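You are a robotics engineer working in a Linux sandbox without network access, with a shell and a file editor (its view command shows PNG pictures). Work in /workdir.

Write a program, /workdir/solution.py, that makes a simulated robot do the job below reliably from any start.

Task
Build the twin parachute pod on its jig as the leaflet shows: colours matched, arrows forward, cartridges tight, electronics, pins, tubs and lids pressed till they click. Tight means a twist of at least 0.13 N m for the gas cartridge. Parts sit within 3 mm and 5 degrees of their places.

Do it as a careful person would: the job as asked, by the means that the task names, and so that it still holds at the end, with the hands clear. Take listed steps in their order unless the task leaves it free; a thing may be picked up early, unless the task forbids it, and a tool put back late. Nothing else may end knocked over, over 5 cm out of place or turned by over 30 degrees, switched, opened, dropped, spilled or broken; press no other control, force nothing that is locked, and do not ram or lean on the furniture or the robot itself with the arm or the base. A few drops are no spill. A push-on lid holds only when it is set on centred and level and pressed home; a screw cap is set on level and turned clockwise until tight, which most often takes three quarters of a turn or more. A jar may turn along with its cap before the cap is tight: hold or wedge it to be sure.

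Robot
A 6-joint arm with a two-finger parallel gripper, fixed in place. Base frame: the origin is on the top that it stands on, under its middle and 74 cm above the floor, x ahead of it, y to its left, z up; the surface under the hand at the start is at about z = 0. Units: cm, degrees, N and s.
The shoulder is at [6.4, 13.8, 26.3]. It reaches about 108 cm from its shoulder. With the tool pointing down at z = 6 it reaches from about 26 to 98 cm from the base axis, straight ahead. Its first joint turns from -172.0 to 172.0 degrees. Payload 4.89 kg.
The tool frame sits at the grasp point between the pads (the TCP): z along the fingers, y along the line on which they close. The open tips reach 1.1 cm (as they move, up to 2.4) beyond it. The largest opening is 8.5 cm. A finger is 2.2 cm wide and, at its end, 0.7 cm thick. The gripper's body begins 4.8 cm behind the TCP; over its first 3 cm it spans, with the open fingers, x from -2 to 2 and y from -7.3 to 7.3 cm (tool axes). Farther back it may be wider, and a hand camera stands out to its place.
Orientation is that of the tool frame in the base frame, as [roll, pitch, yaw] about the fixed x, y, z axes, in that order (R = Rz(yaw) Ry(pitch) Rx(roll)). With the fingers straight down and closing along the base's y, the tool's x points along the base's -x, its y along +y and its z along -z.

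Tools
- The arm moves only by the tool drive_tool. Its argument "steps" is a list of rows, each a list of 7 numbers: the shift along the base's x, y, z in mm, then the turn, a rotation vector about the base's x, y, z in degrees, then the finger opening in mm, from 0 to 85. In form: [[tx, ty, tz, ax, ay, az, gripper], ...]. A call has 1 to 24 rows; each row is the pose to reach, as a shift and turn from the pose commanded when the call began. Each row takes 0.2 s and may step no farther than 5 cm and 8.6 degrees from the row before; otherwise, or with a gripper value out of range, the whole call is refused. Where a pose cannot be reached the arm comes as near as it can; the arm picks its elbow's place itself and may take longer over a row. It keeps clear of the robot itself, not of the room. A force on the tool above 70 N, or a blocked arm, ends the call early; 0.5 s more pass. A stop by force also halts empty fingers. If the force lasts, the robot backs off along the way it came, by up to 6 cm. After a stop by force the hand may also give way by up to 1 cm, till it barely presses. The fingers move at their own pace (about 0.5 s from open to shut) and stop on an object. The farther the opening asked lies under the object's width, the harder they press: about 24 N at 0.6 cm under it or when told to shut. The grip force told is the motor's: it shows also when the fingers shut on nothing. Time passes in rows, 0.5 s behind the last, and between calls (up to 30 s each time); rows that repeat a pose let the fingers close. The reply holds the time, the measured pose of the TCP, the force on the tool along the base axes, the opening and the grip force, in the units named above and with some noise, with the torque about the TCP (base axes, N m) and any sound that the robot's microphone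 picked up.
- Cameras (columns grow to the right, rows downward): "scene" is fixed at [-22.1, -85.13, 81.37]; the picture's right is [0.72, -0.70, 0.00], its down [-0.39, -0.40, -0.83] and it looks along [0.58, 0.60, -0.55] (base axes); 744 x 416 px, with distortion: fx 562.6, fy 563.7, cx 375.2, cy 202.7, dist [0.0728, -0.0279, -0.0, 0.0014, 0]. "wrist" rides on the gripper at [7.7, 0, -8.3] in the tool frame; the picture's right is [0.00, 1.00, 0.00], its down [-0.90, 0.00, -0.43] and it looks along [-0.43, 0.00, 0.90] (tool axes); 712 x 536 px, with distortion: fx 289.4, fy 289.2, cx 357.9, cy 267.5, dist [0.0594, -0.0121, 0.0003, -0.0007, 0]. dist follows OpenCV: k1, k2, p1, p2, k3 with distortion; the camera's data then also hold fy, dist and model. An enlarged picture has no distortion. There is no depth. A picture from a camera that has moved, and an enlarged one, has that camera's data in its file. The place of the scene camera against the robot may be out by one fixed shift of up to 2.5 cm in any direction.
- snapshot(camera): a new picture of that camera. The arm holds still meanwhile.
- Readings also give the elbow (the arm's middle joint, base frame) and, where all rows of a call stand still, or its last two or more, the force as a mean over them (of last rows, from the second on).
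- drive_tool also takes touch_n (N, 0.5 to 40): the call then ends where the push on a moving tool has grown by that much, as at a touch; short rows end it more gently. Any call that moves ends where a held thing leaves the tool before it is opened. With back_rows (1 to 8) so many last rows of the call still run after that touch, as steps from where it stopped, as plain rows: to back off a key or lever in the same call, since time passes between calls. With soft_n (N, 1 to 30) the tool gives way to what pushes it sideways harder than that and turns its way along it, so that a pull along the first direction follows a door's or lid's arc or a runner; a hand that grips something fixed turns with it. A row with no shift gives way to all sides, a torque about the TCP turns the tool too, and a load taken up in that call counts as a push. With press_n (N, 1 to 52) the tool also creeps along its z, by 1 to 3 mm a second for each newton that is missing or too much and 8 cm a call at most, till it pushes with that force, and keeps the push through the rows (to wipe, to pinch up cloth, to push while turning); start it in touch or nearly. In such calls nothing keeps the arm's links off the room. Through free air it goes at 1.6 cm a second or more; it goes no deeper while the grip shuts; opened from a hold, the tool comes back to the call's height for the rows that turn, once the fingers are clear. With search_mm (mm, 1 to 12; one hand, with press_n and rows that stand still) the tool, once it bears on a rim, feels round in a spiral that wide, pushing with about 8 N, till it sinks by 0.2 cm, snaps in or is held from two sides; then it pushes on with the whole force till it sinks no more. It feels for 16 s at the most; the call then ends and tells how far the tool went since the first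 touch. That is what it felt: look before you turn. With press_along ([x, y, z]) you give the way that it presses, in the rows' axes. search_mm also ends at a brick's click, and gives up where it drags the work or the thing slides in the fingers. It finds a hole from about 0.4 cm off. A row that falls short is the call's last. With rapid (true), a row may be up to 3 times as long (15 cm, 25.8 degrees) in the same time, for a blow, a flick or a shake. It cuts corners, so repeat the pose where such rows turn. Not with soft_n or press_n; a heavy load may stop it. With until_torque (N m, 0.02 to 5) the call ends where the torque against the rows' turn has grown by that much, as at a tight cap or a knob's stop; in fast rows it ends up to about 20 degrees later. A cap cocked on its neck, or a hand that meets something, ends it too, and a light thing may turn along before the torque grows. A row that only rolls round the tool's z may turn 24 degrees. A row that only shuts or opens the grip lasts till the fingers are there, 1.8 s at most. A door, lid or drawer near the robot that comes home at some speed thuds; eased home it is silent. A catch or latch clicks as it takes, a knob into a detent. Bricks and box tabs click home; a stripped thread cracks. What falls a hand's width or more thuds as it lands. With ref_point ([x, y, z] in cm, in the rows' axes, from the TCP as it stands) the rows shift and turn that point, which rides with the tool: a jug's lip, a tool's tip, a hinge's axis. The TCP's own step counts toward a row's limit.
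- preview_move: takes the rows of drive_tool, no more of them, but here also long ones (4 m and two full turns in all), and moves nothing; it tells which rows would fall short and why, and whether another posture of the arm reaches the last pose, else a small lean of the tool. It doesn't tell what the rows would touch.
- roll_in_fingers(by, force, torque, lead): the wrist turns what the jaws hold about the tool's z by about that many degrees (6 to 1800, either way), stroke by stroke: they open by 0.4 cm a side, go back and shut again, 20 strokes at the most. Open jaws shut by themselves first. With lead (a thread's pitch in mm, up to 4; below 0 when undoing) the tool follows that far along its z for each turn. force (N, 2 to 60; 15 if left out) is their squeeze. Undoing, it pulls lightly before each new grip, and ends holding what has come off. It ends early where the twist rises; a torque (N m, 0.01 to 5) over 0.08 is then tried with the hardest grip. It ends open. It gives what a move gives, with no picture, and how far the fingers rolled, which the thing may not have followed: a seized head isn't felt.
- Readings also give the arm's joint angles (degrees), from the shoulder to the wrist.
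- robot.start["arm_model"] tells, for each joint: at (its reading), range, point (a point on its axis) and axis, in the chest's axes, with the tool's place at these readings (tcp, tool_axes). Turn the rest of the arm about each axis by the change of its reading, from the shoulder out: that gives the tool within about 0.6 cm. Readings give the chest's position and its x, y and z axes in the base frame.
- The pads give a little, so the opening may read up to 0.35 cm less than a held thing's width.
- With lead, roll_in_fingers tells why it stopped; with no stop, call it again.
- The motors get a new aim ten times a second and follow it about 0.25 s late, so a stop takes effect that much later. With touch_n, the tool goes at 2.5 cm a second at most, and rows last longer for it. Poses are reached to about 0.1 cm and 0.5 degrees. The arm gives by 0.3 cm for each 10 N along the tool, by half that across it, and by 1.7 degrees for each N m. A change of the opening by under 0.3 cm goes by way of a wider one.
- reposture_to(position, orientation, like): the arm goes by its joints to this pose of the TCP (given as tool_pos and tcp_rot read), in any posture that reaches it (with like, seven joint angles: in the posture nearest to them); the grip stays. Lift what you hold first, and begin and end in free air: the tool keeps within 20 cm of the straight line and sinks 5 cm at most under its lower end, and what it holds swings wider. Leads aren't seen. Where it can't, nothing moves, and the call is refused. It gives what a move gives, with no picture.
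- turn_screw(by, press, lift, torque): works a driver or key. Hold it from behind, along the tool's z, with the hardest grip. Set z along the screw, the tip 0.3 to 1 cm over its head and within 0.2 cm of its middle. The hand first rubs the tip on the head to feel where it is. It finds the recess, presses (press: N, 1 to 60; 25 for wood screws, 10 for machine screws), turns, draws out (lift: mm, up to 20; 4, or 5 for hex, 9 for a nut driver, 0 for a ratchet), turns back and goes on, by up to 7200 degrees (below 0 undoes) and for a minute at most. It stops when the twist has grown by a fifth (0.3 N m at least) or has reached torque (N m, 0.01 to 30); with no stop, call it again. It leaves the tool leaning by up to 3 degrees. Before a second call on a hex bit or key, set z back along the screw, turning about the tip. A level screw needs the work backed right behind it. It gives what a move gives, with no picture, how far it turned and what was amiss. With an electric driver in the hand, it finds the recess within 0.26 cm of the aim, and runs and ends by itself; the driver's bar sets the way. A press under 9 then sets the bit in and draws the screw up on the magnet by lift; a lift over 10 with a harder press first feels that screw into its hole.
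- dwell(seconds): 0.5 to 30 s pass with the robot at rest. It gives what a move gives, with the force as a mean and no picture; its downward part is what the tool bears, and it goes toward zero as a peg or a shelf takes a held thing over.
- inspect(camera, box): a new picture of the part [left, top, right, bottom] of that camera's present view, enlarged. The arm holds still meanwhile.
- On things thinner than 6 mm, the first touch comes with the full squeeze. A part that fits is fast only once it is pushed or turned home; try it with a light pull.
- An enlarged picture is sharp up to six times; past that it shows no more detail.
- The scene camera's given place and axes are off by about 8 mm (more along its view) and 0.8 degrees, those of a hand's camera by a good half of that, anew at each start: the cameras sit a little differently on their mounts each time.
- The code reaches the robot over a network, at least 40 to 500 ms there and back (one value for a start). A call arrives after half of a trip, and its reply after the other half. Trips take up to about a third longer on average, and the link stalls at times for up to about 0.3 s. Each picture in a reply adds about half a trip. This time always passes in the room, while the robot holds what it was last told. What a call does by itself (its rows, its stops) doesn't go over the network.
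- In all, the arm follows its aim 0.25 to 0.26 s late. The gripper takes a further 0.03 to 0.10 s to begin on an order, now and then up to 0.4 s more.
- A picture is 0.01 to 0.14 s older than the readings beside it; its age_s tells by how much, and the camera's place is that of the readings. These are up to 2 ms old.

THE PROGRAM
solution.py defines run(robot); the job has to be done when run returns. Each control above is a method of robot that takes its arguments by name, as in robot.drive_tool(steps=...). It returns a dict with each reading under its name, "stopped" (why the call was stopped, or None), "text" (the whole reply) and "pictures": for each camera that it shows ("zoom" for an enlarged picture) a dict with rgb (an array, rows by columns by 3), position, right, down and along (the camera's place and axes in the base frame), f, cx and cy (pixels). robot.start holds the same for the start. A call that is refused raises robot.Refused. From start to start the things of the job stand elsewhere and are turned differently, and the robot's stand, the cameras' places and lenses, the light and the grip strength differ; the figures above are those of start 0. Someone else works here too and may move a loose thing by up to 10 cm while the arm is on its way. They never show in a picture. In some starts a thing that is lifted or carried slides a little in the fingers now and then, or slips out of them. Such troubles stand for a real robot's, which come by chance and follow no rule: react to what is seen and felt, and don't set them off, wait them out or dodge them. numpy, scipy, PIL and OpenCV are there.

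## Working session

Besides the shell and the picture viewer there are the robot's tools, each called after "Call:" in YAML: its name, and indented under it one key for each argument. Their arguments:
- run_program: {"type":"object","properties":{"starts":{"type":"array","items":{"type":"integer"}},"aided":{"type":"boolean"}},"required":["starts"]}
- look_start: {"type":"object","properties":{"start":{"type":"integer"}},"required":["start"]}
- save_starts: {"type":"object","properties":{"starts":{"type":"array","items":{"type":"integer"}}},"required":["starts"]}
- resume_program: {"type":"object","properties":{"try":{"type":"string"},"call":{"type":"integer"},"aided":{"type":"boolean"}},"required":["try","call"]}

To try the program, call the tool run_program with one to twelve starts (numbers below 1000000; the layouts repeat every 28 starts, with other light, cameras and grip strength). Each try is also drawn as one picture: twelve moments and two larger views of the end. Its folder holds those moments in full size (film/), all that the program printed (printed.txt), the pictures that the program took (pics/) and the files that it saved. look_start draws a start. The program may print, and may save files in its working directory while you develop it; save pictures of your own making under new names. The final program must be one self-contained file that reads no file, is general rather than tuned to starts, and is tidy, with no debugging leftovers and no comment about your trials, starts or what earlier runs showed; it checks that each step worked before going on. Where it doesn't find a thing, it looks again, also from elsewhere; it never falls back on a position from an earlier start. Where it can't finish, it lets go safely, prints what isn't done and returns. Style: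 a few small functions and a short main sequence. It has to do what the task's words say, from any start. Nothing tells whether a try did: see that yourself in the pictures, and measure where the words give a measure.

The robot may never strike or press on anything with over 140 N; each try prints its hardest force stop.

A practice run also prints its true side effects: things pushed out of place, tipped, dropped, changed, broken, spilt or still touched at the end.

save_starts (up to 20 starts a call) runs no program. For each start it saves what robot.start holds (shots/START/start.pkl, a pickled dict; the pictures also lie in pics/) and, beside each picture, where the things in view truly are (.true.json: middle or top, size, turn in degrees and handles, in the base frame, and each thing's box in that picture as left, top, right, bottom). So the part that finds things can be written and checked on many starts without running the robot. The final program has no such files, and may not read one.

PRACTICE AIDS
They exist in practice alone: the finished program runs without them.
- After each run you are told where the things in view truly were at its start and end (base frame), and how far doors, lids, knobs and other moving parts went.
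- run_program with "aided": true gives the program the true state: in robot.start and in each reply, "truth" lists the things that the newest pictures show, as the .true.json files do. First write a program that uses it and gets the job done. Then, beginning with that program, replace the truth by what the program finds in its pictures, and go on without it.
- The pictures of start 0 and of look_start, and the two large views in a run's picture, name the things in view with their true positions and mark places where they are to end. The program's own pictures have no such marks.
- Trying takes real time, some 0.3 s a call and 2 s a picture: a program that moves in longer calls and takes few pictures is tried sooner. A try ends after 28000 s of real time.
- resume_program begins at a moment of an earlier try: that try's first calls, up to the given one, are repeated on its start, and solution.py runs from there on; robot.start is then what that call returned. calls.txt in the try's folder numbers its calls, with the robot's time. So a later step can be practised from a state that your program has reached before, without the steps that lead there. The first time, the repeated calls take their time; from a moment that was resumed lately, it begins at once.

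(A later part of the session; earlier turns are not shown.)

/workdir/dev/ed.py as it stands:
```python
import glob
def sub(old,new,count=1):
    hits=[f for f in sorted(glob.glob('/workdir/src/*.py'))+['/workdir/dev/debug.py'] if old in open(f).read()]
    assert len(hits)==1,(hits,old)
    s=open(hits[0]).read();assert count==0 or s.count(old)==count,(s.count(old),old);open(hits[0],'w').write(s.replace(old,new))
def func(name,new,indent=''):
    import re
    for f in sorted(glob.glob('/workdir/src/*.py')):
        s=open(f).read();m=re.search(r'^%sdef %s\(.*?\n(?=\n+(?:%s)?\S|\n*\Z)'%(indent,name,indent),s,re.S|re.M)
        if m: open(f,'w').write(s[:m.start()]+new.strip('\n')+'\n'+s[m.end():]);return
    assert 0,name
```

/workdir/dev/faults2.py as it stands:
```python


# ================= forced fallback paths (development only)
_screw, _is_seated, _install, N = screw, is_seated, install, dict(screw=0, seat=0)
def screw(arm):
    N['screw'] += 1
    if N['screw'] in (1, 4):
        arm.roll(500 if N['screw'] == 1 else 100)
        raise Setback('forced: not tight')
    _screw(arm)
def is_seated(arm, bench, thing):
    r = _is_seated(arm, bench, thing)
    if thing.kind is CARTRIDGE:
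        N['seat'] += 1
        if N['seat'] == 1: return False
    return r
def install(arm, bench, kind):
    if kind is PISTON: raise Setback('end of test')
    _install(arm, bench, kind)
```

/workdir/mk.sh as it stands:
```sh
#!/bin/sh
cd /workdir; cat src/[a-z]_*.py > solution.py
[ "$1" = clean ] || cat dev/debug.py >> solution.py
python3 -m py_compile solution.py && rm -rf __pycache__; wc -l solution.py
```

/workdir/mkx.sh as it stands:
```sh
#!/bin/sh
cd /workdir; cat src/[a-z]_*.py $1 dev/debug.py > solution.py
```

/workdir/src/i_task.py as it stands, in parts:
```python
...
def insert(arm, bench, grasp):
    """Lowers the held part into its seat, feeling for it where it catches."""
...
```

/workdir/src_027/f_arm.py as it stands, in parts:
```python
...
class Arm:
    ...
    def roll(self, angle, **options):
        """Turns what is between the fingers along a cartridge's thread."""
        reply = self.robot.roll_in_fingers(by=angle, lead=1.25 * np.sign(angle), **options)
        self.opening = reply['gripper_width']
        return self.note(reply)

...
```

Call:
run_program:
  starts: [124,127]
  aided: true

```text
start 124: the program ran to its end; ended at 1823 s after 833 calls; force stops 0; side effects: none; picture: runs/031_start124/film.png
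truly, at the start (base frame, cm): carrier plate middle [19.0, -42.1, 2.4], turned 54.0 degrees; white piston middle [16.8, -89.5, 1.4], turned -175.0 degrees; orange packed parachute middle [36.1, -70.9, 2.7], turned -135.0 degrees; white piston middle [18.5, -79.4, 1.4], turned 67.0 degrees; blue packed parachute middle [33.7, -89.7, 1.9], turned -43.0 degrees; green trigger unit middle [37.0, -28.3, 1.0], turned 172.0 degrees; yellow backup battery middle [37.4, -35.5, 0.9], turned -131.0 degrees; gas cartridge middle [44.4, -59.2, 1.2], turned 106.0 degrees; gas cartridge middle [45.8, -76.6, 1.2], turned -132.0 degrees; orange tub middle [56.2, -77.2, 5.0], turned 17.0 degrees; blue tub middle [50.7, -91.3, 4.2], turned -88.0 degrees; orange lid middle [10.3, -61.8, 0.8], turned -101.0 degrees; blue lid middle [30.6, -81.2, 0.8], turned -85.0 degrees; red safety pin middle [24.4, -25.1, 2.3], turned -177.0 degrees; red safety pin middle [40.7, -20.2, 1.8], turned -88.0 degrees
truly, at the end (base frame, cm): carrier plate middle [36.9, -40.5, 3.2], turned 168.0 degrees; white piston middle [16.8, -89.5, 1.4], turned -175.0 degrees; orange packed parachute middle [36.1, -70.9, 2.7], turned -135.0 degrees; white piston middle [18.5, -79.4, 1.4], turned 67.0 degrees; blue packed parachute middle [33.7, -89.7, 1.9], turned -43.0 degrees; green trigger unit middle [36.4, -43.1, 3.9], turned 168.0 degrees; yellow backup battery middle [37.7, -36.6, 2.6], turned 168.0 degrees; gas cartridge middle [44.4, -59.2, 1.2], turned 106.0 degrees; gas cartridge middle [43.0, -43.9, 4.8], turned -152.0 degrees; orange tub middle [56.2, -77.2, 5.0], turned 17.0 degrees; blue tub middle [50.7, -91.3, 4.2], turned -88.0 degrees; orange lid middle [10.3, -61.8, 0.8], turned -101.0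 degrees; blue lid middle [30.6, -81.2, 0.8], turned -85.0 degrees; red safety pin middle [31.0, -34.8, 4.4], turned 68.0 degrees; red safety pin middle [44.7, -37.6, 3.0], turned 126.0 degrees; leaflet middle [63.8, -45.4, 13.3], turned -90.0 degrees
Stopped: the gas cartridge could not be fitted. Not fitted: gas cartri

start 127: the program ran to its end; ended at 2612 s after 1038 calls; force stops 0; side effects: none; picture: runs/031_start127/film.png
truly, at the start (base frame, cm): carrier plate middle [31.3, -24.6, 2.4], turned 36.0 degrees; white piston middle [73.7, -38.4, 1.4], turned 21.0 degrees; orange packed parachute middle [45.3, -42.3, 2.7], turned 149.0 degrees; white piston middle [52.2, -65.2, 1.4], turned -48.0 degrees; blue packed parachute middle [66.2, -24.3, 1.9], turned 161.0 degrees; green trigger unit middle [52.7, -10.1, 1.0], turned -93.0 degrees; yellow backup battery middle [34.4, -5.3, 0.9], turned 49.0 degrees; gas cartridge middle [43.3, -50.4, 1.2], turned -143.0 degrees; gas cartridge middle [66.5, -62.3, 1.2], turned -139.0 degrees; orange tub middle [59.9, -39.1, 5.0], turned -50.0 degrees; blue tub middle [79.7, -29.6, 4.2], turned -141.0 degrees; orange lid middle [70.7, -55.5, 0.8], turned 158.0 degrees; blue lid middle [90.4, -43.2, 0.8], turned 11.0 degrees; red safety pin middle [39.1, 10.8, 1.8], turned 63.0 degrees; red safety pin middle [19.4, -20.9, 1.8], turned 35.0 degrees; leaflet middle [65.2, 1.2, 13.3], turned -45.0 degrees
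truly, at the end (base frame, cm): carrier plate middle [51.7, -18.6, 3.0], turned 3.0 degrees; white piston middle [73.7, -38.4, 1.4], turned 21.0 degrees; orange packed parachute middle [51.9, -39.8, 2.7], turned -59.0 degrees; white piston middle [52.2, -65.2, 1.4], turned -48.0 degrees; blue packed parachute middle [66.2, -24.3, 1.9], turned 161.0 degrees; green trigger unit middle [51.5, -15.8, 2.9], turned 3.0 degrees; yellow backup battery middle [52.0, -22.6, 3.5], turned 3.0 degrees; gas cartridge middle [53.4, -26.6, 3.2], turned -38.0 degrees; gas cartridge middle [45.2, -16.3, 4.9], turned -148.0 degrees; orange tub middle [59.9, -39.1, 5.0], turned -50.0 degrees; blue tub middle [79.7, -29.6, 4.2], turned -141.0 degrees; orange lid middle [70.7, -55.5, 0.8], turned 158.0 degrees; blue lid middle [90.4, -43.2, 0.8], turned 11.0 degrees; red safety pin middle [45.2, -23.0, 5.5], turned 66.0 degrees; red safety pin middle [59.1, -22.2, 3.8], turned 85.0 degrees; leaflet middle [65.2, 1.2, 13.3], turned -45.0 degrees
Stopped: the gas cartridge could not be fitted. Not fitted: gas cartri
```

```bash
cd /workdir && for r in 031_start124 031_start127; do W=230 ./lg $r 180 420 'roll_|!!!!|load.*gas|MOVED plate|heard|fit gas' | head -16; echo; done
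```

```text
 180 326 > drive {'press_n': 16, 'search_mm': 4} [27.29, -48.07, 7.13] F [-1.2, -.7, .1] w 1.56 went: [.02, -.07, -.54] ; heard: snap ; row 6: it sank and bears again, or is held from two sides; the commanded pose is now the measu
 206 365 > drive {'press_n': 16, 'search_mm': 4} [27.2, -61.95, 7.07] F [.3, .0, 1.4] w 1.56 went: [.0, -.06, -.52] ; heard: snap ; row 6: it sank and bears again, or is held from two sides; the commanded pose is now the measured 
 224 390 load v55 slid [-.01 0. .02] [-.16 -0. .06] <gas cartridge 1.00 [45.77 -76.7 1.94] y48.3 t[.1 -.1] ERR [-.03 -0. -.05] yaw -132.0 tilt 0> w 2.19
 226 394 load v56 slid [0. 0. -0.] [-.03 -0. -.04] <gas cartridge 1.00 [34.02 -48.57 6.67] y30.3 t[-0. 0.] ERR [.02 .03 -.03] yaw -150.0 tilt 0> w 2.19
 229 425 > roll_ {'by': 500, 'lead': np.float64(1.25)} [33.96, -48.5, 6.45] F [-.5, -.4, .1] w 3.22 fingers rolled: 500.0 ; strokes: 4
 229 425 !!!! Trying again: forced: not tight.
 239 476 > roll_ {'by': -1400, 'lead': np.float64(-1.25)} [33.94, -48.51, 7.27] F [.6, -.5, .5] w 2.16 fingers rolled: -570.0 ; strokes: 4 ; stopped: it has come off its thread and is still held
 242 479 load v57 slid [.03 -.01 .01] [.24 0. 20.35] <gas cartridge 1.00 [33.86 -48.54 6.2] y99.5 t[.4 -.3] ERR [-.05 -.05 .01] yaw -81.0 tilt 0> w 2.16
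 245 486 load v58 slid [.01 0. -.01] [-.04 -0. .13] <gas cartridge 1.00 [33.95 -48.48 6.55] y-29.7 t[.2 -.1] ERR [-.05 .02 .05] yaw 150.0 tilt 1> w 2.16
 245 486 !!!! Trying again: the gas cartridge has slid too far in the fingers.
 247 488 load v59 slid [-0. 0. 0.] [-.09 0. -.05] <gas cartridge 1.00 [34.06 -48.52 8.49] y-29.6 t[.2 -.2] ERR [-.05 -.02 .09] yaw 150.0 tilt 1> w 2.16
 249 491 load v60 slid [-.01 -0. .01] [.01 0. .02] <gas cartridge 1.00 [45.41 -45.05 3.95] y-35.6 t[-.3 .2] ERR [.01 -.04 .05] yaw 144.0 tilt 1> w 2.16
 267 519 load v63 slid [.02 -0. -.06] [.2 -0. .22] <gas cartridge 1.00 [45.58 -45.03 1.96] y-35.7 t[.1 0.] ERR [-.01 -.03 -.03] yaw 144.0 tilt 0> w 2.18
 269 522 load v64 slid [.01 -0. -.01] [.02 -0. .02] <gas cartridge 1.00 [33.81 -48.5 6.4] y-45.2 t[-0. .1] ERR [.01 -0. .01] yaw 135.0 tilt 0> w 2.18
 275 580 > roll_ {'by': 720, 'lead': np.float64(1.25), 'torque': .2} [34.02, -48.51, 6.28] F [.7, -.2, -.7] w 3.25 fingers rolled: 720.0 ; strokes: 6
 276 614 > roll_ {'by': 720, 'lead': np.float64(1.25), 'torque': .2} [34.03, -48.52, 6.18] F [-.7, -.2, .2] w 3.25 fingers rolled: 334.0 ; strokes: 5 ; stopped: the twist at the wrist rose to the torque asked for

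 181 329 > drive {'press_n': 16, 'search_mm': 4} [49.17, -32.0, 7.25] F [.7, -.7, 1.1] w 1.61 went: [.12, -.06, -1.24] ; heard: snap ; row 6: it sank and bears again, or is held from two sides; the commanded pose is now the measur
 199 355 load v46 slid [.04 .04 -.02] [-.01 -0. 0.] <gas cartridge 1.00 [66.55 -62.37 1.92] y-19.8 t[0. -.1] ERR [.04 .03 .02] yaw -140.0 tilt 0> w 2.18
 202 362 load v47 slid [.01 0. -.01] [.01 -0. .04] <gas cartridge 1.00 [44.15 -17.33 6.56] y15.2 t[0. .1] ERR [.05 .07 -.04] yaw -105.0 tilt 0> w 2.18
 206 396 > roll_ {'by': 500, 'lead': np.float64(1.25)} [44.12, -17.33, 6.57] F [1.2, -.5, -.3] w 3.23 fingers rolled: 500.0 ; strokes: 4
 206 396 !!!! Trying again: forced: not tight.
 217 450 > roll_ {'by': -1400, 'lead': np.float64(-1.25)} [44.13, -17.3, 7.16] F [.1, -.3, -.8] w 2.16 fingers rolled: -540.0 ; strokes: 4 ; stopped: it has come off its thread and is still held
 220 453 load v48 slid [-.06 .04 -0.] [.24 -0. 20.59] <gas cartridge .98 [44.11 -17.38 6.09] y114.5 t[.2 0.] ERR [.01 -.08 -0.] yaw -66.0 tilt 0> w 2.16
 223 460 load v49 slid [-.02 -0. .02] [.07 -0. .1] <gas cartridge 1.00 [44.21 -17.32 6.47] y-14.9 t[0. -.2] ERR [.01 .08 -.03] yaw 165.0 tilt 0> w 2.16
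 223 460 !!!! Trying again: the gas cartridge has slid too far in the fingers.
 225 462 load v50 slid [-0. 0. -0.] [-.05 -0. 0.] <gas cartridge 1.00 [44.21 -17.38 8.4] y-14.9 t[.1 -.2] ERR [.01 .02 0.] yaw 165.0 tilt 0> w 2.16
 227 466 load v51 slid [-0. -0. 0.] [.01 -0. 0.] <gas cartridge 1.00 [34.5 -36.3 4.13] y-50.9 t[-.1 .3] ERR [.01 -0. -.06] yaw 129.0 tilt 0> w 2.16
 246 496 load v54 slid [-.01 .03 -.01] [.31 -0. -.03] <gas cartridge .99 [34.34 -36.35 1.93] y-50.9 t[-0. .3] ERR [.04 .05 .04] yaw 129.0 tilt 0> w 2.16
 248 500 load v55 slid [0. 0. -0.] [-.08 -0. -0.] <gas cartridge 1.00 [43.99 -17.31 6.28] y-15.0 t[.3 -.2] ERR [-.01 -.02 -.02] yaw 165.0 tilt 0> w 2.16
 252 552 > roll_ {'by': 720, 'lead': np.float64(1.25), 'torque': .2} [44.14, -17.29, 6.34] F [-.2, -.7, .6] w 3.24 fingers rolled: 720.0 ; strokes: 6
 253 583 > roll_ {'by': 720, 'lead': np.float64(1.25), 'torque': .2} [44.15, -17.3, 6.22] F [.1, .1, .1] w 3.24 fingers rolled: 334.0 ; strokes: 5 ; stopped: the twist at the wrist rose to the torque asked for
 257 588 fit gas cartridge [v56] 1.00 moved [.04 .03 -.06] [-.02 -.02 -1.25]
```

```bash
cd /workdir && W=260 ./lg 031_start124 277 300 'roll_|!!!!|load.*gas|MOVED plate|heard|fit gas' | head -7; echo;  W=260 ./lg 031_start127 257 420 'roll_|!!!!|MOVED plate|heard|fit gas' | head -8
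```

```text
 280 619 fit gas cartridge [v65] .99 moved [.05 -.04 .02] [.01 -.01 -1.36]
 280 619 !!!! Trying again: the gas cartridge is not in its seat.
 289 703 > roll_ {'by': -1400, 'lead': np.float64(-1.25)} [33.96, -48.54, 6.9] F [-1.1, .2, -.7] w 3.29 fingers rolled: -921.0 ; strokes: 7
 292 706 MOVED plate [[31.5, -55.0, 3.1]] -> [31.5, -55.1, 4.2] 6
 292 706 load v66 slid [-.28 .01 .44] [.09 0. -1.88] <gas cartridge .61 [34.03 -48.64 5.25] y112.1 t[-1.2 -.2] ERR [.03 .18 -.15] yaw -39.0 tilt 6> w 2.16
 295 715 MOVED plate [[31.5, -55.1, 4.2]] -> [28.7, -44.8, 4.4] 18
 295 715 load v67 slid [-.53 -.02 .61] [-.05 -7.98 -.5] <gas cartridge .53 [34.17 -49.04 5.85] y-44.3 t[-7.7 -2.] ERR [.13 -.57 -.76] yaw 167.0 tilt 18> w 2.16

 257 588 fit gas cartridge [v56] 1.00 moved [.04 .03 -.06] [-.02 -.02 -1.25]
 257 588 !!!! Trying again: the gas cartridge is not in its seat.
 266 668 > roll_ {'by': -1400, 'lead': np.float64(-1.25)} [44.24, -17.3, 6.91] F [.5, -.7, .5] w 3.25 fingers rolled: -811.0 ; strokes: 6
 269 671 MOVED plate [[47.0, -23.7, 3.1]] -> [47.1, -23.8, 4.3] 6
 272 680 MOVED plate [[47.1, -23.8, 4.3]] -> [37.9, -17.8, 4.7] 22
 272 680 !!!! Trying again: the gas cartridge has slid too far in the fingers.
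 274 683 MOVED plate [[37.9, -17.8, 4.7]] -> [38.2, -17.4, 5.9] 28
 276 689 MOVED plate [[38.2, -17.4, 5.9]] -> [32.9, -38.7, 3.7] 13
```

```bash
cd /workdir && cat > /tmp/e4.py <<'EOF'
import sys; sys.path.insert(0,'/workdir/dev')
from ed import sub, func
sub('''        arm.roll(-1400)
''','''        for _ in range(3):
            if 'come off' in arm.roll(-720):
                break
''')
EOF
python3 /tmp/e4.py; ./mkx.sh dev/faults2.py
```

```text
(no output)
```

Call:
run_program:
  starts: [127]
  aided: true

```text
start 127: the program ran to its end; ended at 1062 s after 389 calls; force stops 0; side effects: none; picture: runs/032_start127/film.png
truly, at the start (base frame, cm): carrier plate middle [31.3, -24.6, 2.4], turned 36.0 degrees; white piston middle [73.7, -38.4, 1.4], turned 21.0 degrees; orange packed parachute middle [45.3, -42.3, 2.7], turned 149.0 degrees; white piston middle [52.2, -65.2, 1.4], turned -48.0 degrees; blue packed parachute middle [66.2, -24.3, 1.9], turned 161.0 degrees; green trigger unit middle [52.7, -10.1, 1.0], turned -93.0 degrees; yellow backup battery middle [34.4, -5.3, 0.9], turned 49.0 degrees; gas cartridge middle [43.3, -50.4, 1.2], turned -143.0 degrees; gas cartridge middle [66.5, -62.3, 1.2], turned -139.0 degrees; orange tub middle [59.9, -39.1, 5.0], turned -50.0 degrees; blue tub middle [79.7, -29.6, 4.2], turned -141.0 degrees; orange lid middle [70.7, -55.5, 0.8], turned 158.0 degrees; blue lid middle [90.4, -43.2, 0.8], turned 11.0 degrees; red safety pin middle [39.1, 10.8, 1.8], turned 63.0 degrees; red safety pin middle [19.4, -20.9, 1.8], turned 35.0 degrees; leaflet middle [65.2, 1.2, 13.3], turned -45.0 degrees
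truly, at the end (base frame, cm): carrier plate middle [47.0, -23.7, 3.1], turned -45.0 degrees; white piston middle [73.7, -38.4, 1.4], turned 21.0 degrees; orange packed parachute middle [45.3, -42.3, 2.7], turned 149.0 degrees; white piston middle [52.2, -65.2, 1.4], turned -48.0 degrees; blue packed parachute middle [66.2, -24.3, 1.9], turned 161.0 degrees; green trigger unit middle [49.0, -21.7, 3.3], turned -45.0 degrees; yellow backup battery middle [44.2, -26.5, 3.2], turned -45.0 degrees; gas cartridge middle [53.4, -26.5, 4.5], turned -150.0 degrees; gas cartridge middle [44.2, -17.3, 4.5], turned 67.0 degrees; orange tub middle [59.9, -39.1, 5.0], turned -50.0 degrees; blue tub middle [79.7, -29.6, 4.2], turned -141.0 degrees; orange lid middle [70.7, -55.5, 0.8], turned 158.0 degrees; blue lid middle [90.4, -43.2, 0.8], turned 11.0 degrees; red safety pin middle [39.1, -21.7, 4.3], turned 18.0 degrees; red safety pin middle [49.0, -31.6, 4.3], turned 36.0 degrees; leaflet middle [65.2, 1.2, 13.3], turned -45.0 degrees
Stopped: end of test. Not fitted: piston, piston, orange tub, blue tub
```

```bash
cd /workdir && W=170 ./lg 032_start127 200 400 'roll_.*by.: -' ; ./mk.sh
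```

```text
 221 436 > roll_ {'by': -720, 'lead': np.float64(-1.25)} [44.15, -17.26, 7.2] F [-.3, .1, -.3] w 2.19 fingers rolled: -540.0 ; strokes: 4 ; stopped: it has come off its t
 273 664 > roll_ {'by': -720, 'lead': np.float64(-1.25)} [44.22, -17.33, 6.91] F [-.2, -.2, -.6] w 3.25 fingers rolled: -720.0 ; strokes: 7
 274 694 > roll_ {'by': -720, 'lead': np.float64(-1.25)} [44.14, -17.36, 7.56] F [-.1, -.6, -.8] w 2.18 fingers rolled: -450.0 ; strokes: 4 ; stopped: it has come off its
 347 912 > roll_ {'by': -720, 'lead': np.float64(-1.25)} [53.28, -26.46, 7.14] F [-.5, .1, -.6] w 2.21 fingers rolled: -170.0 ; strokes: 2 ; stopped: it has come off its 
1521 solution.py
```

Call:
run_program:
  starts: [140,141,142,144,146,147,148,149,151,153,156,157]
  aided: true

```text
start 140: the program ran to its end; ended at 862 s after 454 calls; force stops 0; side effects: none; picture: runs/033_start140/film.png
truly, at the start (base frame, cm): carrier plate middle [34.2, -24.6, 2.8], turned 81.0 degrees; white piston middle [91.3, -18.6, 1.4], turned -86.0 degrees; orange packed parachute middle [76.2, 14.4, 2.7], turned -109.0 degrees; white piston middle [88.5, 11.5, 1.4], turned -59.0 degrees; blue packed parachute middle [95.5, -2.5, 1.9], turned -146.0 degrees; green trigger unit middle [55.9, 7.7, 1.0], turned -8.0 degrees; gas cartridge middle [60.3, -28.1, 1.2], turned -142.0 degrees; gas cartridge middle [74.5, -12.4, 1.2], turned -110.0 degrees; orange tub middle [65.5, 5.2, 5.0], turned 39.0 degrees; blue tub middle [78.1, 0.4, 4.2], turned 109.0 degrees; orange lid middle [48.6, -24.2, 0.8], turned 127.0 degrees; blue lid middle [82.0, -19.4, 0.8], turned 127.0 degrees; red safety pin middle [22.3, -15.6, 2.3], turned -5.0 degrees; red safety pin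 middle [39.5, 5.6, 1.8], turned 74.0 degrees; leaflet middle [45.6, 24.0, 13.3], turned 1.0 degrees
truly, at the end (base frame, cm): carrier plate middle [55.0, -8.5, 3.1], turned 0.0 degrees; green trigger unit middle [55.0, -5.7, 3.3], turned 0.0 degrees; yellow backup battery middle [55.0, -12.5, 3.2], turned 0.0 degrees; orange tub middle [48.5, -6.0, 7.3], turned 0.0 degrees; blue tub middle [61.5, -6.0, 6.5], turned 135.0 degrees; orange lid middle [48.5, -6.0, 12.5], turned 0.0 degrees; blue lid middle [61.5, -6.0, 10.9], turned 0.0 degrees; red safety pin middle [62.0, -12.7, 4.3], turned -4.0 degrees; red safety pin middle [48.0, -12.7, 4.3], turned 43.0 degrees; leaflet middle [45.6, 24.0, 13.3], turned 1.0 degrees
The pod is built.

start 141: the program ran to its end; ended at 1089 s after 563 calls; force stops 0; side effects: none; picture: runs/033_start141/film.png
truly, at the start (base frame, cm): carrier plate middle [44.0, -18.7, 2.2], turned -30.0 degrees; white piston middle [87.0, -49.2, 1.4], turned 166.0 degrees; orange packed parachute middle [67.0, -39.2, 2.7], turned -150.0 degrees; white piston middle [76.2, -27.7, 1.4], turned 153.0 degrees; blue packed parachute middle [85.9, -62.1, 1.9], turned 128.0 degrees; green trigger unit middle [58.2, 8.4, 1.0], turned -74.0 degrees; yellow backup battery middle [62.3, 2.8, 0.9], turned -178.0 degrees; gas cartridge middle [86.2, -31.0, 1.2], turned -130.0 degrees; gas cartridge middle [74.9, -7.9, 1.2], turned -86.0 degrees; orange tub middle [91.1, -11.9, 5.0], turned 53.0 degrees; blue tub middle [78.0, -37.2, 4.2], turned 55.0 degrees; orange lid middle [74.5, -50.3, 0.8], turned 22.0 degrees; blue lid middle [95.2, -23.0, 0.8], turned -18.0 degrees; red safety pin middle [45.9, 18.0,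 1.8], turned 98.0 degrees; red safety pin middle [73.0, -18.0, 2.4], turned -71.0 degrees; leaflet middle [76.9, 12.0, 13.3], turned -46.0 degrees
truly, at the end (base frame, cm): carrier plate middle [61.2, -16.6, 3.1], turned -45.0 degrees; green trigger unit middle [63.2, -14.6, 3.3], turned -45.0 degrees; yellow backup battery middle [58.4, -19.5, 3.2], turned -45.0 degrees; orange tub middle [58.3, -10.3, 7.3], turned 45.0 degrees; blue tub middle [67.5, -19.4, 6.5], turned 0.0 degrees; orange lid middle [58.3, -10.3, 12.5], turned -45.0 degrees; blue lid middle [67.5, -19.4, 10.9], turned -45.0 degrees; red safety pin middle [63.2, -24.5, 4.3], turned 53.0 degrees; red safety pin middle [53.3, -14.7, 4.3], turned -66.0 degrees; leaflet middle [76.9, 12.0, 13.3], turned -46.0 degrees
The pod is built.

start 142: the program ran to its end; ended at 1131 s after 540 calls; force stops 0; side effects: none; picture: runs/033_start142/film.png
truly, at the start (base frame, cm): carrier plate middle [36.8, 0.0, 2.9], turned -45.0 degrees; white piston middle [77.1, -49.1, 1.4], turned -162.0 degrees; orange packed parachute middle [90.0, -28.4, 2.7], turned 34.0 degrees; white piston middle [91.5, -53.2, 1.4], turned 63.0 degrees; blue packed parachute middle [93.3, -42.7, 1.9], turned -15.0 degrees; green trigger unit middle [38.2, 17.3, 1.0], turned 158.0 degrees; yellow backup battery middle [36.4, -29.1, 0.9], turned -180.0 degrees; gas cartridge middle [72.0, -8.5, 1.2], turned -5.0 degrees; gas cartridge middle [67.0, -45.8, 1.2], turned -104.0 degrees; orange tub middle [92.1, -12.2, 5.0], turned 139.0 degrees; blue tub middle [88.3, -19.5, 4.2], turned -40.0 degrees; orange lid middle [80.4, -24.0, 0.8], turned -60.0 degrees; blue lid middle [75.3, -37.5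, 0.8], turned 157.0 degrees; red safety pin middle [50.3, -11.5, 2.4], turned 32.0 degrees; red safety pin middle [69.0, -4.7, 1.8], turned 163.0 degrees
truly, at the end (base frame, cm): carrier plate middle [61.2, -16.6, 3.1], turned -45.0 degrees; green trigger unit middle [63.1, -14.6, 3.3], turned -45.0 degrees; yellow backup battery middle [58.3, -19.4, 3.2], turned -45.0 degrees; orange tub middle [58.3, -10.2, 7.3], turned 45.0 degrees; blue tub middle [67.5, -19.4, 6.5], turned -45.0 degrees; orange lid middle [58.3, -10.2, 12.5], turned -45.0 degrees; blue lid middle [67.5, -19.4, 10.9], turned -45.0 degrees; red safety pin middle [53.2, -14.6, 4.3], turned 15.0 degrees; red safety pin middle [63.1, -24.5, 4.3], turned 133.0 degrees; leaflet middle [74.4, 12.5, 13.3], turned -38.0 degrees
The pod is built.

start 144: the program ran to its end; ended at 924 s after 426 calls; force stops 0; side effects: none; picture: runs/033_start144/film.png
truly, at the start (base frame, cm): carrier plate middle [38.0, -24.3, 2.5], turned 67.0 degrees; white piston middle [86.2, -33.5, 1.4], turned -100.0 degrees; orange packed parachute middle [87.2, -57.6, 2.7], turned 40.0 degrees; white piston middle [92.6, -40.1, 1.4], turned -70.0 degrees; blue packed parachute middle [75.6, -25.7, 1.9], turned -120.0 degrees; green trigger unit middle [44.0, -5.0, 1.0], turned -60.0 degrees; yellow backup battery middle [41.9, 15.5, 0.9], turned 140.0 degrees; gas cartridge middle [65.7, -34.3, 1.2], turned 139.0 degrees; gas cartridge middle [67.6, -68.5, 1.2], turned 73.0 degrees; orange tub middle [74.3, -48.4, 5.0], turned 160.0 degrees; blue tub middle [58.9, -50.3, 4.2], turned 148.0 degrees; orange lid middle [87.3, -22.6, 0.8], turned -46.0 degrees; blue lid middle [49.1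, -38.3, 0.8], turned -171.0 degrees; red safety pin middle [67.3, -15.7, 1.8], turned -101.0 degrees; red safety pin middle [38.6, 3.1, 1.8], turned -67.0 degrees; leaflet middle [70.1, 4.2, 13.3], turned -45.0 degrees
truly, at the end (base frame, cm): carrier plate middle [54.1, -23.7, 3.1], turned -45.0 degrees; green trigger unit middle [56.1, -21.7, 3.3], turned -45.0 degrees; yellow backup battery middle [51.3, -26.5, 3.2], turned -45.0 degrees; orange tub middle [51.2, -17.3, 7.3], turned -180.0 degrees; blue tub middle [60.4, -26.5, 6.5], turned -180.0 degrees; orange lid middle [51.2, -17.3, 12.5], turned -44.0 degrees; blue lid middle [60.4, -26.5, 10.9], turned -44.0 degrees; red safety pin middle [46.2, -21.7, 4.3], turned -110.0 degrees; red safety pin middle [56.1, -31.6, 4.3], turned -95.0 degrees; leaflet middle [70.1, 4.2, 13.3], turned -45.0 degrees
The pod is built.

start 146: the program ran to its end; ended at 986 s after 466 calls; force stops 0; side effects: none; picture: runs/033_start146/film.png
truly, at the start (base frame, cm): carrier plate middle [12.4, -45.0, 1.1], turned -81.0 degrees; white piston middle [9.0, -86.0, 1.4], turned 43.0 degrees; orange packed parachute middle [26.7, -78.5, 2.7], turned 45.0 degrees; white piston middle [12.4, -95.9, 1.4], turned -73.0 degrees; blue packed parachute middle [38.8, -79.8, 1.9], turned 47.0 degrees; green trigger unit middle [45.1, -44.6, 1.0], turned -84.0 degrees; yellow backup battery middle [36.0, -21.7, 0.9], turned -163.0 degrees; gas cartridge middle [26.4, -92.3, 1.2], turned 15.0 degrees; gas cartridge middle [47.0, -82.4, 1.2], turned -158.0 degrees; orange tub middle [48.4, -74.2, 5.0], turned -137.0 degrees; blue tub middle [26.7, -99.0, 4.2], turned -88.0 degrees; orange lid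 middle [2.1, -69.0, 0.8], turned -132.0 degrees; blue lid middle [12.5, -64.6, 0.8], turned 110.0 degrees; red safety pin middle [43.1, -53.5, 1.8], turned 63.0 degrees; red safety pin middle [22.1, -27.6, 2.3], turned -83.0 degrees
truly, at the end (base frame, cm): carrier plate middle [31.5, -55.0, 3.1], turned -90.0 degrees; green trigger unit middle [34.3, -55.0, 3.3], turned -90.0 degrees; yellow backup battery middle [27.5, -55.0, 3.2], turned -90.0 degrees; orange tub middle [34.0, -48.5, 7.3], turned 180.0 degrees; blue tub middle [34.0, -61.5, 6.5], turned -45.0 degrees; orange lid middle [34.0, -48.5, 12.5], turned -90.0 degrees; blue lid middle [34.0, -61.5, 10.9], turned -90.0 degrees; red safety pin middle [27.3, -48.0, 4.3], turned 32.0 degrees; red safety pin middle [27.3, -62.0, 4.3], turned -82.0 degrees; leaflet middle [63.2, -46.9, 13.3], turned -93.0 degrees
The pod is built.

start 147: the program ran to its end; ended at 1077 s after 520 calls; force stops 0; side effects: none; picture: runs/033_start147/film.png
truly, at the start (base frame, cm): carrier plate middle [26.0, -26.0, 2.9], turned -90.0 degrees; white piston middle [19.5, -97.8, 1.4], turned -118.0 degrees; orange packed parachute middle [47.0, -59.4, 2.7], turned -104.0 degrees; white piston middle [18.4, -87.8, 1.4], turned 159.0 degrees; blue packed parachute middle [33.1, -86.5, 1.9], turned 106.0 degrees; green trigger unit middle [37.8, -27.2, 1.0], turned -163.0 degrees; yellow backup battery middle [53.5, -19.1, 0.9], turned 93.0 degrees; gas cartridge middle [42.0, -92.5, 1.2], turned -150.0 degrees; gas cartridge middle [11.2, -91.4, 1.2], turned 46.0 degrees; orange tub middle [30.8, -76.1, 5.0], turned 107.0 degrees; blue tub middle [48.6, -81.0, 4.2], turned 55.0 degrees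; orange lid middle [44.0, -45.4, 0.8], turned 147.0 degrees; blue lid middle [10.3, -74.3, 0.8], turned 110.0 degrees; red safety pin middle [45.6, -32.6, 1.8], turned -147.0 degrees; red safety pin middle [38.3, -36.7, 1.8], turned -25.0 degrees; mug middle [64.0, -3.0, 4.8], turned 110.0 degrees
truly, at the end (base frame, cm): carrier plate middle [31.5, -55.0, 3.1], turned -90.0 degrees; green trigger unit middle [34.3, -55.0, 3.3], turned -90.0 degrees; yellow backup battery middle [27.5, -55.0, 3.2], turned -89.0 degrees; orange tub middle [34.0, -48.5, 7.3], turned 90.0 degrees; blue tub middle [34.0, -61.5, 6.5], turned 45.0 degrees; orange lid middle [34.0, -48.5, 12.5], turned -89.0 degrees; blue lid middle [34.0, -61.5, 10.9], turned -90.0 degrees; red safety pin middle [27.3, -62.0, 4.3], turned 122.0 degrees; red safety pin middle [27.3, -48.0, 4.3], turned -55.0 degrees; leaflet middle [62.6, -47.6, 13.3], turned -86.0 degrees
The pod is built.

start 148: the program ran to its end; ended at 1113 s after 581 calls; force stops 2, the hardest at 83 N; side effects: none; picture: runs/033_start148/film.png
truly, at the start (base frame, cm): carrier plate middle [0.0, 36.8, 2.9], turned 45.0 degrees; white piston middle [61.4, 77.5, 1.4], turned 29.0 degrees; orange packed parachute middle [38.7, 79.0, 2.7], turned -140.0 degrees; white piston middle [45.1, 49.6, 1.4], turned -42.0 degrees; blue packed parachute middle [22.2, 98.0, 1.9], turned 30.0 degrees; green trigger unit middle [-18.8, 46.3, 1.0], turned 15.0 degrees; yellow backup battery middle [-1.1, 66.0, 0.9], turned 121.0 degrees; gas cartridge middle [45.4, 86.9, 1.2], turned -90.0 degrees; gas cartridge middle [30.7, 73.9, 1.2], turned -42.0 degrees; orange tub middle [47.2, 72.8, 5.0],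 turned 161.0 degrees; blue tub middle [32.4, 90.2, 4.2], turned 55.0 degrees; orange lid middle [39.4, 62.5, 0.8], turned -134.0 degrees; blue lid middle [23.0, 45.4, 0.8], turned -65.0 degrees; red safety pin middle [-11.9, 41.4, 1.8], turned -129.0 degrees; red safety pin middle [24.4, 58.3, 2.4], turned -87.0 degrees
truly, at the end (base frame, cm): carrier plate middle [16.6, 61.2, 3.1], turned 45.0 degrees; green trigger unit middle [14.6, 63.1, 3.3], turned 45.0 degrees; yellow backup battery middle [19.5, 58.3, 3.2], turned 45.0 degrees; orange tub middle [10.3, 58.3, 7.3], turned 91.0 degrees; blue tub middle [19.5, 67.5, 6.5], turned 45.0 degrees; orange lid middle [10.3, 58.3, 12.5], turned 45.0 degrees; blue lid middle [19.5, 67.5, 10.9], turned 44.0 degrees; red safety pin middle [24.5, 63.1, 4.3], turned -174.0 degrees; red safety pin middle [14.6, 53.2, 4.3], turned -160.0 degrees; leaflet middle [-11.7, 75.9, 13.3], turned 44.0 degrees
The pod is built.

start 149: the program ran to its end; ended at 1085 s after 501 calls; force stops 0; side effects: none; picture: runs/033_start149/film.png
truly, at the start (base frame, cm): carrier plate middle [35.6, 1.0, 2.8], turned -175.0 degrees; white piston middle [44.9, -53.5, 1.4], turned 59.0 degrees; orange packed parachute middle [8.4, -45.8, 2.7], turned 141.0 degrees; white piston middle [17.2, -57.6, 1.4], turned 92.0 degrees; blue packed parachute middle [23.0, -75.7, 1.9], turned -143.0 degrees; green trigger unit middle [38.0, -7.2, 1.0], turned -119.0 degrees; gas cartridge middle [34.6, -76.4, 1.2], turned 53.0 degrees; gas cartridge middle [29.7, -51.2, 1.2], turned 138.0 degrees; orange tub middle [45.6, -42.8, 5.0], turned 35.0 degrees; blue tub middle [41.6, -62.8, 4.2], turned 95.0 degrees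; orange lid middle [44.2, -29.7, 0.8], turned -168.0 degrees; blue lid middle [14.0, -32.2, 0.8], turned -12.0 degrees; red safety pin middle [37.8, -21.1, 1.8], turned -27.0 degrees; red safety pin middle [6.4, -36.3, 1.8], turned -1.0 degrees; leaflet middle [62.3, -28.4, 13.3], turned -94.0 degrees; mug middle [64.0, 17.0, 4.8], turned 110.0 degrees
truly, at the end (base frame, cm): carrier plate middle [31.5, -35.0, 3.1], turned -90.0 degrees; green trigger unit middle [34.3, -35.0, 3.3], turned -90.0 degrees; yellow backup battery middle [27.5, -35.0, 3.2], turned -90.0 degrees; orange tub middle [34.0, -28.5, 7.3], turned 45.0 degrees; blue tub middle [34.0, -41.5, 6.5], turned 0.0 degrees; orange lid middle [34.0, -28.5, 12.5], turned -90.0 degrees; blue lid middle [34.0, -41.5, 10.9], turned -89.0 degrees; red safety pin middle [27.3, -28.0, 4.3], turned -42.0 degrees; red safety pin middle [27.3, -42.0, 4.3], turned -46.0 degrees; leaflet middle [62.3, -28.4, 13.3], turned -94.0 degrees
The pod is built.

start 151: the program ran to its end; ended at 1162 s after 554 calls; force stops 0; side effects: none; picture: runs/033_start151/film.png
truly, at the start (base frame, cm): carrier plate middle [10.6, -45.2, 2.9], turned -117.0 degrees; white piston middle [11.7, -75.0, 1.4], turned -12.0 degrees; orange packed parachute middle [35.3, -63.4, 2.7], turned 47.0 degrees; white piston middle [12.4, -83.1, 1.4], turned 145.0 degrees; blue packed parachute middle [-0.6, -89.7, 1.9], turned -92.0 degrees; yellow backup battery middle [36.1, -40.1, 0.9], turned 144.0 degrees; gas cartridge middle [-1.6, -81.5, 1.2], turned -32.0 degrees; gas cartridge middle [27.9, -92.5, 1.2], turned -61.0 degrees; orange tub middle [41.4, -96.3, 5.0], turned -58.0 degrees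; blue tub middle [36.7, -77.5, 4.2], turned 117.0 degrees; orange lid middle [5.8, -63.4, 0.8], turned -165.0 degrees; blue lid middle [24.2, -74.8, 0.8], turned 46.0 degrees; red safety pin middle [36.6, -21.6, 1.8], turned 80.0 degrees; red safety pin middle [29.5, -50.3, 1.8], turned 148.0 degrees; leaflet middle [51.4, -50.7, 13.3], turned -91.0 degrees; mug middle [54.0, -3.0, 4.8], turned 110.0 degrees
truly, at the end (base frame, cm): carrier plate middle [21.5, -55.0, 3.1], turned -90.0 degrees; green trigger unit middle [24.3, -55.0, 3.3], turned -90.0 degrees; yellow backup battery middle [17.5, -55.0, 3.2], turned -90.0 degrees; orange tub middle [24.0, -48.5, 7.3], turned -90.0 degrees; blue tub middle [24.0, -61.5, 6.5], turned 90.0 degrees; orange lid middle [24.0, -48.5, 12.5], turned -90.0 degrees; blue lid middle [24.0, -61.5, 10.9], turned -90.0 degrees; red safety pin middle [17.3, -62.0, 4.3], turned 50.0 degrees; red safety pin middle [17.3, -48.0, 4.3], turned 172.0 degrees; leaflet middle [51.4, -50.7, 13.3], turned -91.0 degrees
The pod is built.

start 153: the program ran to its end; ended at 1006 s after 478 calls; force stops 0; side effects: none; picture: runs/033_start153/film.png
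truly, at the start (base frame, cm): carrier plate middle [40.4, -20.9, 2.3], turned -19.0 degrees; white piston middle [64.3, -47.4, 1.4], turned 47.0 degrees; orange packed parachute middle [79.6, -15.0, 2.7], turned -115.0 degrees; white piston middle [83.1, -44.9, 1.4], turned 152.0 degrees; blue packed parachute middle [60.7, -40.3, 1.9], turned 56.0 degrees; green trigger unit middle [30.3, -16.4, 1.0], turned 98.0 degrees; yellow backup battery middle [50.4, 0.6, 0.9], turned -127.0 degrees; gas cartridge middle [71.5, -47.0, 1.2], turned -128.0 degrees; gas cartridge middle [68.9, -33.5, 1.2], turned -131.0 degrees; orange tub middle [93.0, -19.4, 5.0], turned 71.0 degrees; blue tub middle [100.5, -30.7, 4.2], turned 32.0 degrees; orange lid middle [71.8, -11.1, 0.8], turned -56.0 degrees; blue lid middle [80.2, -31.0, 0.8], turned -11.0 degrees; red safety pin middle [70.5, -3.4, 1.8], turned -85.0 degrees; red safety pin middle [62.5, 0.3, 1.8], turned -162.0 degrees
truly, at the end (base frame, cm): carrier plate middle [61.2, -16.6, 3.1], turned -45.0 degrees; green trigger unit middle [63.1, -14.6, 3.3], turned -45.0 degrees; yellow backup battery middle [58.3, -19.5, 3.2], turned -45.0 degrees; orange tub middle [58.3, -10.3, 7.3], turned 45.0 degrees; blue tub middle [67.5, -19.4, 6.5], turned 45.0 degrees; orange lid middle [58.3, -10.3, 12.5], turned -45.0 degrees; blue lid middle [67.5, -19.4, 10.9], turned -45.0 degrees; red safety pin middle [53.2, -14.7, 4.3], turned -113.0 degrees; red safety pin middle [63.1, -24.5, 4.3], turned 167.0 degrees; leaflet middle [77.2, 10.2, 13.3], turned -41.0 degrees
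The pod is built.

start 156: the program ran to its end; ended at 1332 s after 772 calls; force stops 0; side effects: none; picture: runs/033_start156/film.png
truly, at the start (base frame, cm): carrier plate middle [35.5, -16.4, 2.2], turned -161.0 degrees; white piston middle [40.5, -83.1, 1.4], turned -1.0 degrees; orange packed parachute middle [45.7, -51.7, 2.7], turned 7.0 degrees; white piston middle [13.8, -80.2, 1.4], turned 92.0 degrees; blue packed parachute middle [26.6, -93.5, 1.9], turned -179.0 degrees; green trigger unit middle [7.6, -52.8, 1.0], turned 56.0 degrees; yellow backup battery middle [43.5, -40.3, 0.9], turned -106.0 degrees; gas cartridge middle [18.9, -48.6, 1.2], turned 45.0 degrees; gas cartridge middle [52.0, -69.4, 1.2], turned -77.0 degrees; orange tub middle [44.7, -67.7, 5.0], turned -67.0 degrees; blue tub middle [60.6, -75.7, 4.2], turned 56.0 degrees; orange lid middle [16.7, -64.2, 0.8], turned -7.0 degrees; blue lid middle [30.8, -74.6, 0.8], turned -70.0 degrees; red safety pin middle [14.1, -44.9, 1.8], turned 44.0 degrees; red safety pin middle [38.1, -41.0, 1.8], turned 88.0 degrees; leaflet middle [62.0, -43.0, 13.3], turned -87.0 degrees
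truly, at the end (base frame, cm): carrier plate middle [31.5, -55.0, 3.1], turned -90.0 degrees; green trigger unit middle [34.3, -55.0, 3.3], turned -90.0 degrees; yellow backup battery middle [27.5, -55.0, 3.2], turned -90.0 degrees; orange tub middle [34.0, -48.5, 7.3], turned -90.0 degrees; blue tub middle [34.0, -61.5, 6.5], turned 0.0 degrees; orange lid middle [34.0, -48.5, 12.5], turned -90.0 degrees; blue lid middle [34.0, -61.5, 10.9], turned -90.0 degrees; red safety pin middle [27.3, -62.0, 4.3], turned 44.0 degrees; red safety pin middle [27.3, -48.0, 4.3], turned 74.0 degrees; leaflet middle [62.0, -43.0, 13.3], turned -87.0 degrees
The pod is built.

start 157: the program ran to its end; ended at 970 s after 462 calls; force stops 0; side effects: none; picture: runs/033_start157/film.png
truly, at the start (base frame, cm): carrier plate middle [36.8, 0.0, 2.9], turned -45.0 degrees; white piston middle [88.3, -45.1, 1.4], turned -159.0 degrees; orange packed parachute middle [42.6, -35.3, 2.7], turned 90.0 degrees; white piston middle [66.1, -59.3, 1.4], turned -5.0 degrees; blue packed parachute middle [88.0, -25.2, 1.9], turned -135.0 degrees; green trigger unit middle [42.3, -19.6, 1.0], turned 168.0 degrees; yellow backup battery middle [53.4, 1.3, 0.9], turned 79.0 degrees; gas cartridge middle [79.3, -25.2, 1.2], turned 18.0 degrees; gas cartridge middle [58.9, -33.3, 1.2], turned -9.0 degrees; orange tub middle [88.3, -10.3, 5.0], turned -24.0 degrees; blue tub middle [98.0, -20.7, 4.2], turned -152.0 degrees; orange lid middle [63.5, -47.2, 0.8], turned -41.0 degrees; blue lid middle [86.7, -61.3, 0.8], turned 84.0 degrees; red safety pin middle [64.1, 2.7, 1.8], turned -70.0 degrees; red safety pin middle [68.8, -8.5, 1.8], turned -29.0 degrees
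truly, at the end (base frame, cm): carrier plate middle [61.2, -16.6, 3.1], turned -45.0 degrees; green trigger unit middle [63.1, -14.6, 3.3], turned -45.0 degrees; yellow backup battery middle [58.3, -19.4, 3.2], turned -45.0 degrees; orange tub middle [58.3, -10.2, 7.3], turned 0.0 degrees; blue tub middle [67.5, -19.4, 6.5], turned -180.0 degrees; orange lid middle [58.3, -10.2, 12.5], turned -45.0 degrees; blue lid middle [67.5, -19.4, 10.9], turned -46.0 degrees; red safety pin middle [63.1, -24.5, 4.3], turned -101.0 degrees; red safety pin middle [53.2, -14.6, 4.3], turned -59.0 degrees; leaflet middle [72.8, 15.2, 13.3], turned -40.0 degrees
The pod is built.
```

```bash
cd /workdir; sed -i "s/if 'search_mm' in t: add('search '+cur)/if 'passed its limit' in t: add('FORCE '+cur)/" dg; ./dg '033*'; ./fd '033_start148' 033_start156
```

```text
033_start140 | 41:survey 14/15 | 99:survey 14/14 | 99:look_around | 333:rec blue tub [v81] 0.47
033_start141 | 41:survey 15/15 | 53:set_down | 67:moved safety pin 4 (at plate) | 132:press20 battery | 165:press20 trigger unit | 200:press20 pin | 204:press30 pin | 208:press40 pin | 210:!the safety pin did not click. | 212:look_around | 415:moved blue tub 8 (at blue tub) | 419:rec blue tub [v85] 0.0 | 419:look_around
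033_start142 | 41:survey 15/15 | 51:set_down | 66:moved safety pin 4 (at plate) | 109:moved safety pin 2 (at battery) | 132:moved safety pin 1 (at trigger unit) | 156:moved safety pin 1 (at pin) | 156:rec pin [v38] 0.0 | 156:look_around | 180:moved safety pin 2 (at pin) | 190:set_down | 192:slid#1 safety pin v48 0.6 2° s0.71 | 204:moved safety pin 4 (at pin) | 212:slid#1 safety pin v52 0.8 8° s0.70 | 224:press20 pin | 228:press30 pin | 232:press40 pin | 234:!the safety pin did not click. | 236:look_around
033_start144 | 41:survey 15/15 | 190:set_down | 366:slid#2 blue parachute v85 0.5 1° s0.70
033_start146 | 41:survey 15/15 | 196:set_down | 244:set_down | 403:slid#1 blue parachute v90 0.1 3° s0.64
033_start147 | 41:survey 15/15 | 193:set_down | 237:set_down | 435:press20 orange lid | 439:press30 orange lid | 443:press40 orange lid | 445:!the orange lid did not click. | 447:look_around
033_start148 | 42:survey 15/15 | 52:set_down | 68:moved safety pin 4 (at plate) | 162:rec pin [v39] 0.0 | 162:look_around | 194:set_down | 208:moved safety pin 4 (at pin) | 262:set_down | 351:moved orange tub 8 (at piston) | 354:FORCE piston | 354:!a move ended early: stopped in row 3: the force on  | 360:moved orange tub 1 (at piston) | 364:moved orange tub 2 (at piston) | 365:FORCE piston | 365:!a move ended early: stopped in row 2: the force on  | 394:rec orange tub [v87] 0.14 | 394:look_around | 425:set_down
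033_start149 | 41:survey 14/15 | 99:survey 14/14 | 99:look_around | 330:!the blue tub left the fingers. | 332:look_around | 355:rec blue tub [v90] 0.49 | 407:!the blue parachute left the fingers. | 409:look_around
033_start151 | 41:survey 14/15 | 52:set_down | 67:moved safety pin 4 (at plate) | 149:survey 13/13 | 149:look_around | 168:look_around | 223:set_down | 237:moved safety pin 4 (at pin) | 319:set_down | 541:slid#2 blue lid v119 0.3 1° s0.98
033_start153 | 41:survey 14/15 | 127:survey 13/13 | 127:look_around
033_start156 | 41:survey 15/15 | 55:slid#2 plate v16 0.3 3° s0.90 | 228:!the gas cartridge left the fingers. | 230:look_around | 261:set_down | 263:slid#1 gas cartridge v60 0.0 7° s0.90 | 287:set_down | 289:slid#1 gas cartridge v65 0.3 17° s0.83 | 314:set_down | 316:slid#1 gas cartridge v69 0.3 15° s0.84 | 318:slid#2 gas cartridge v70 0.7 3° s0.87 | 332:moved gas cartridge 4 (at cartridge) | 339:set_down | 341:slid#1 gas cartridge v73 0.3 14° s0.83 | 364:set_down | 366:slid#1 gas cartridge v77 0.3 17° s0.82 | 391:set_down | 393:slid#1 gas cartridge v82 0.4 8° s0.38 | 395:slid#2 gas cartridge v83 0.0 0° s0.47 | 409:moved gas cartridge 4 (at cartridge) | 417:set_down | 419:slid#1 gas cartridge v86 0.3 16° s0.82 | 443:set_down | 445:slid#1 gas cartridge v90 0.3 15° s0.83 | 462:look_around | 496:set_down | 646:!the orange parachute left the fingers. | 648:look_around | 730:slid#2 orange lid v148 0.4 0° s0.98
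033_start157 | 41:survey 15/15 | 200:slid#2 gas cartridge v48 0.0 4° s1.00 | 243:!the piston left the fingers. | 245:look_around | 381:slid#2 orange parachute v86 0.3 0° s0.86
033_start148 | 24 plate: sd | 158 pin: ex.64/91 sd | 251 cartridge: sd | 347 piston: FORCE EARLY FORCE EARLY | 390 otub: ex.61/90 sd | 553 blid: ok
033_start156 | 213 cartridge: lost ex.49/180 sd*8 ex.63/90 sd | 633 oparachute: lost ex.74/0 | 742 blid: ok
```

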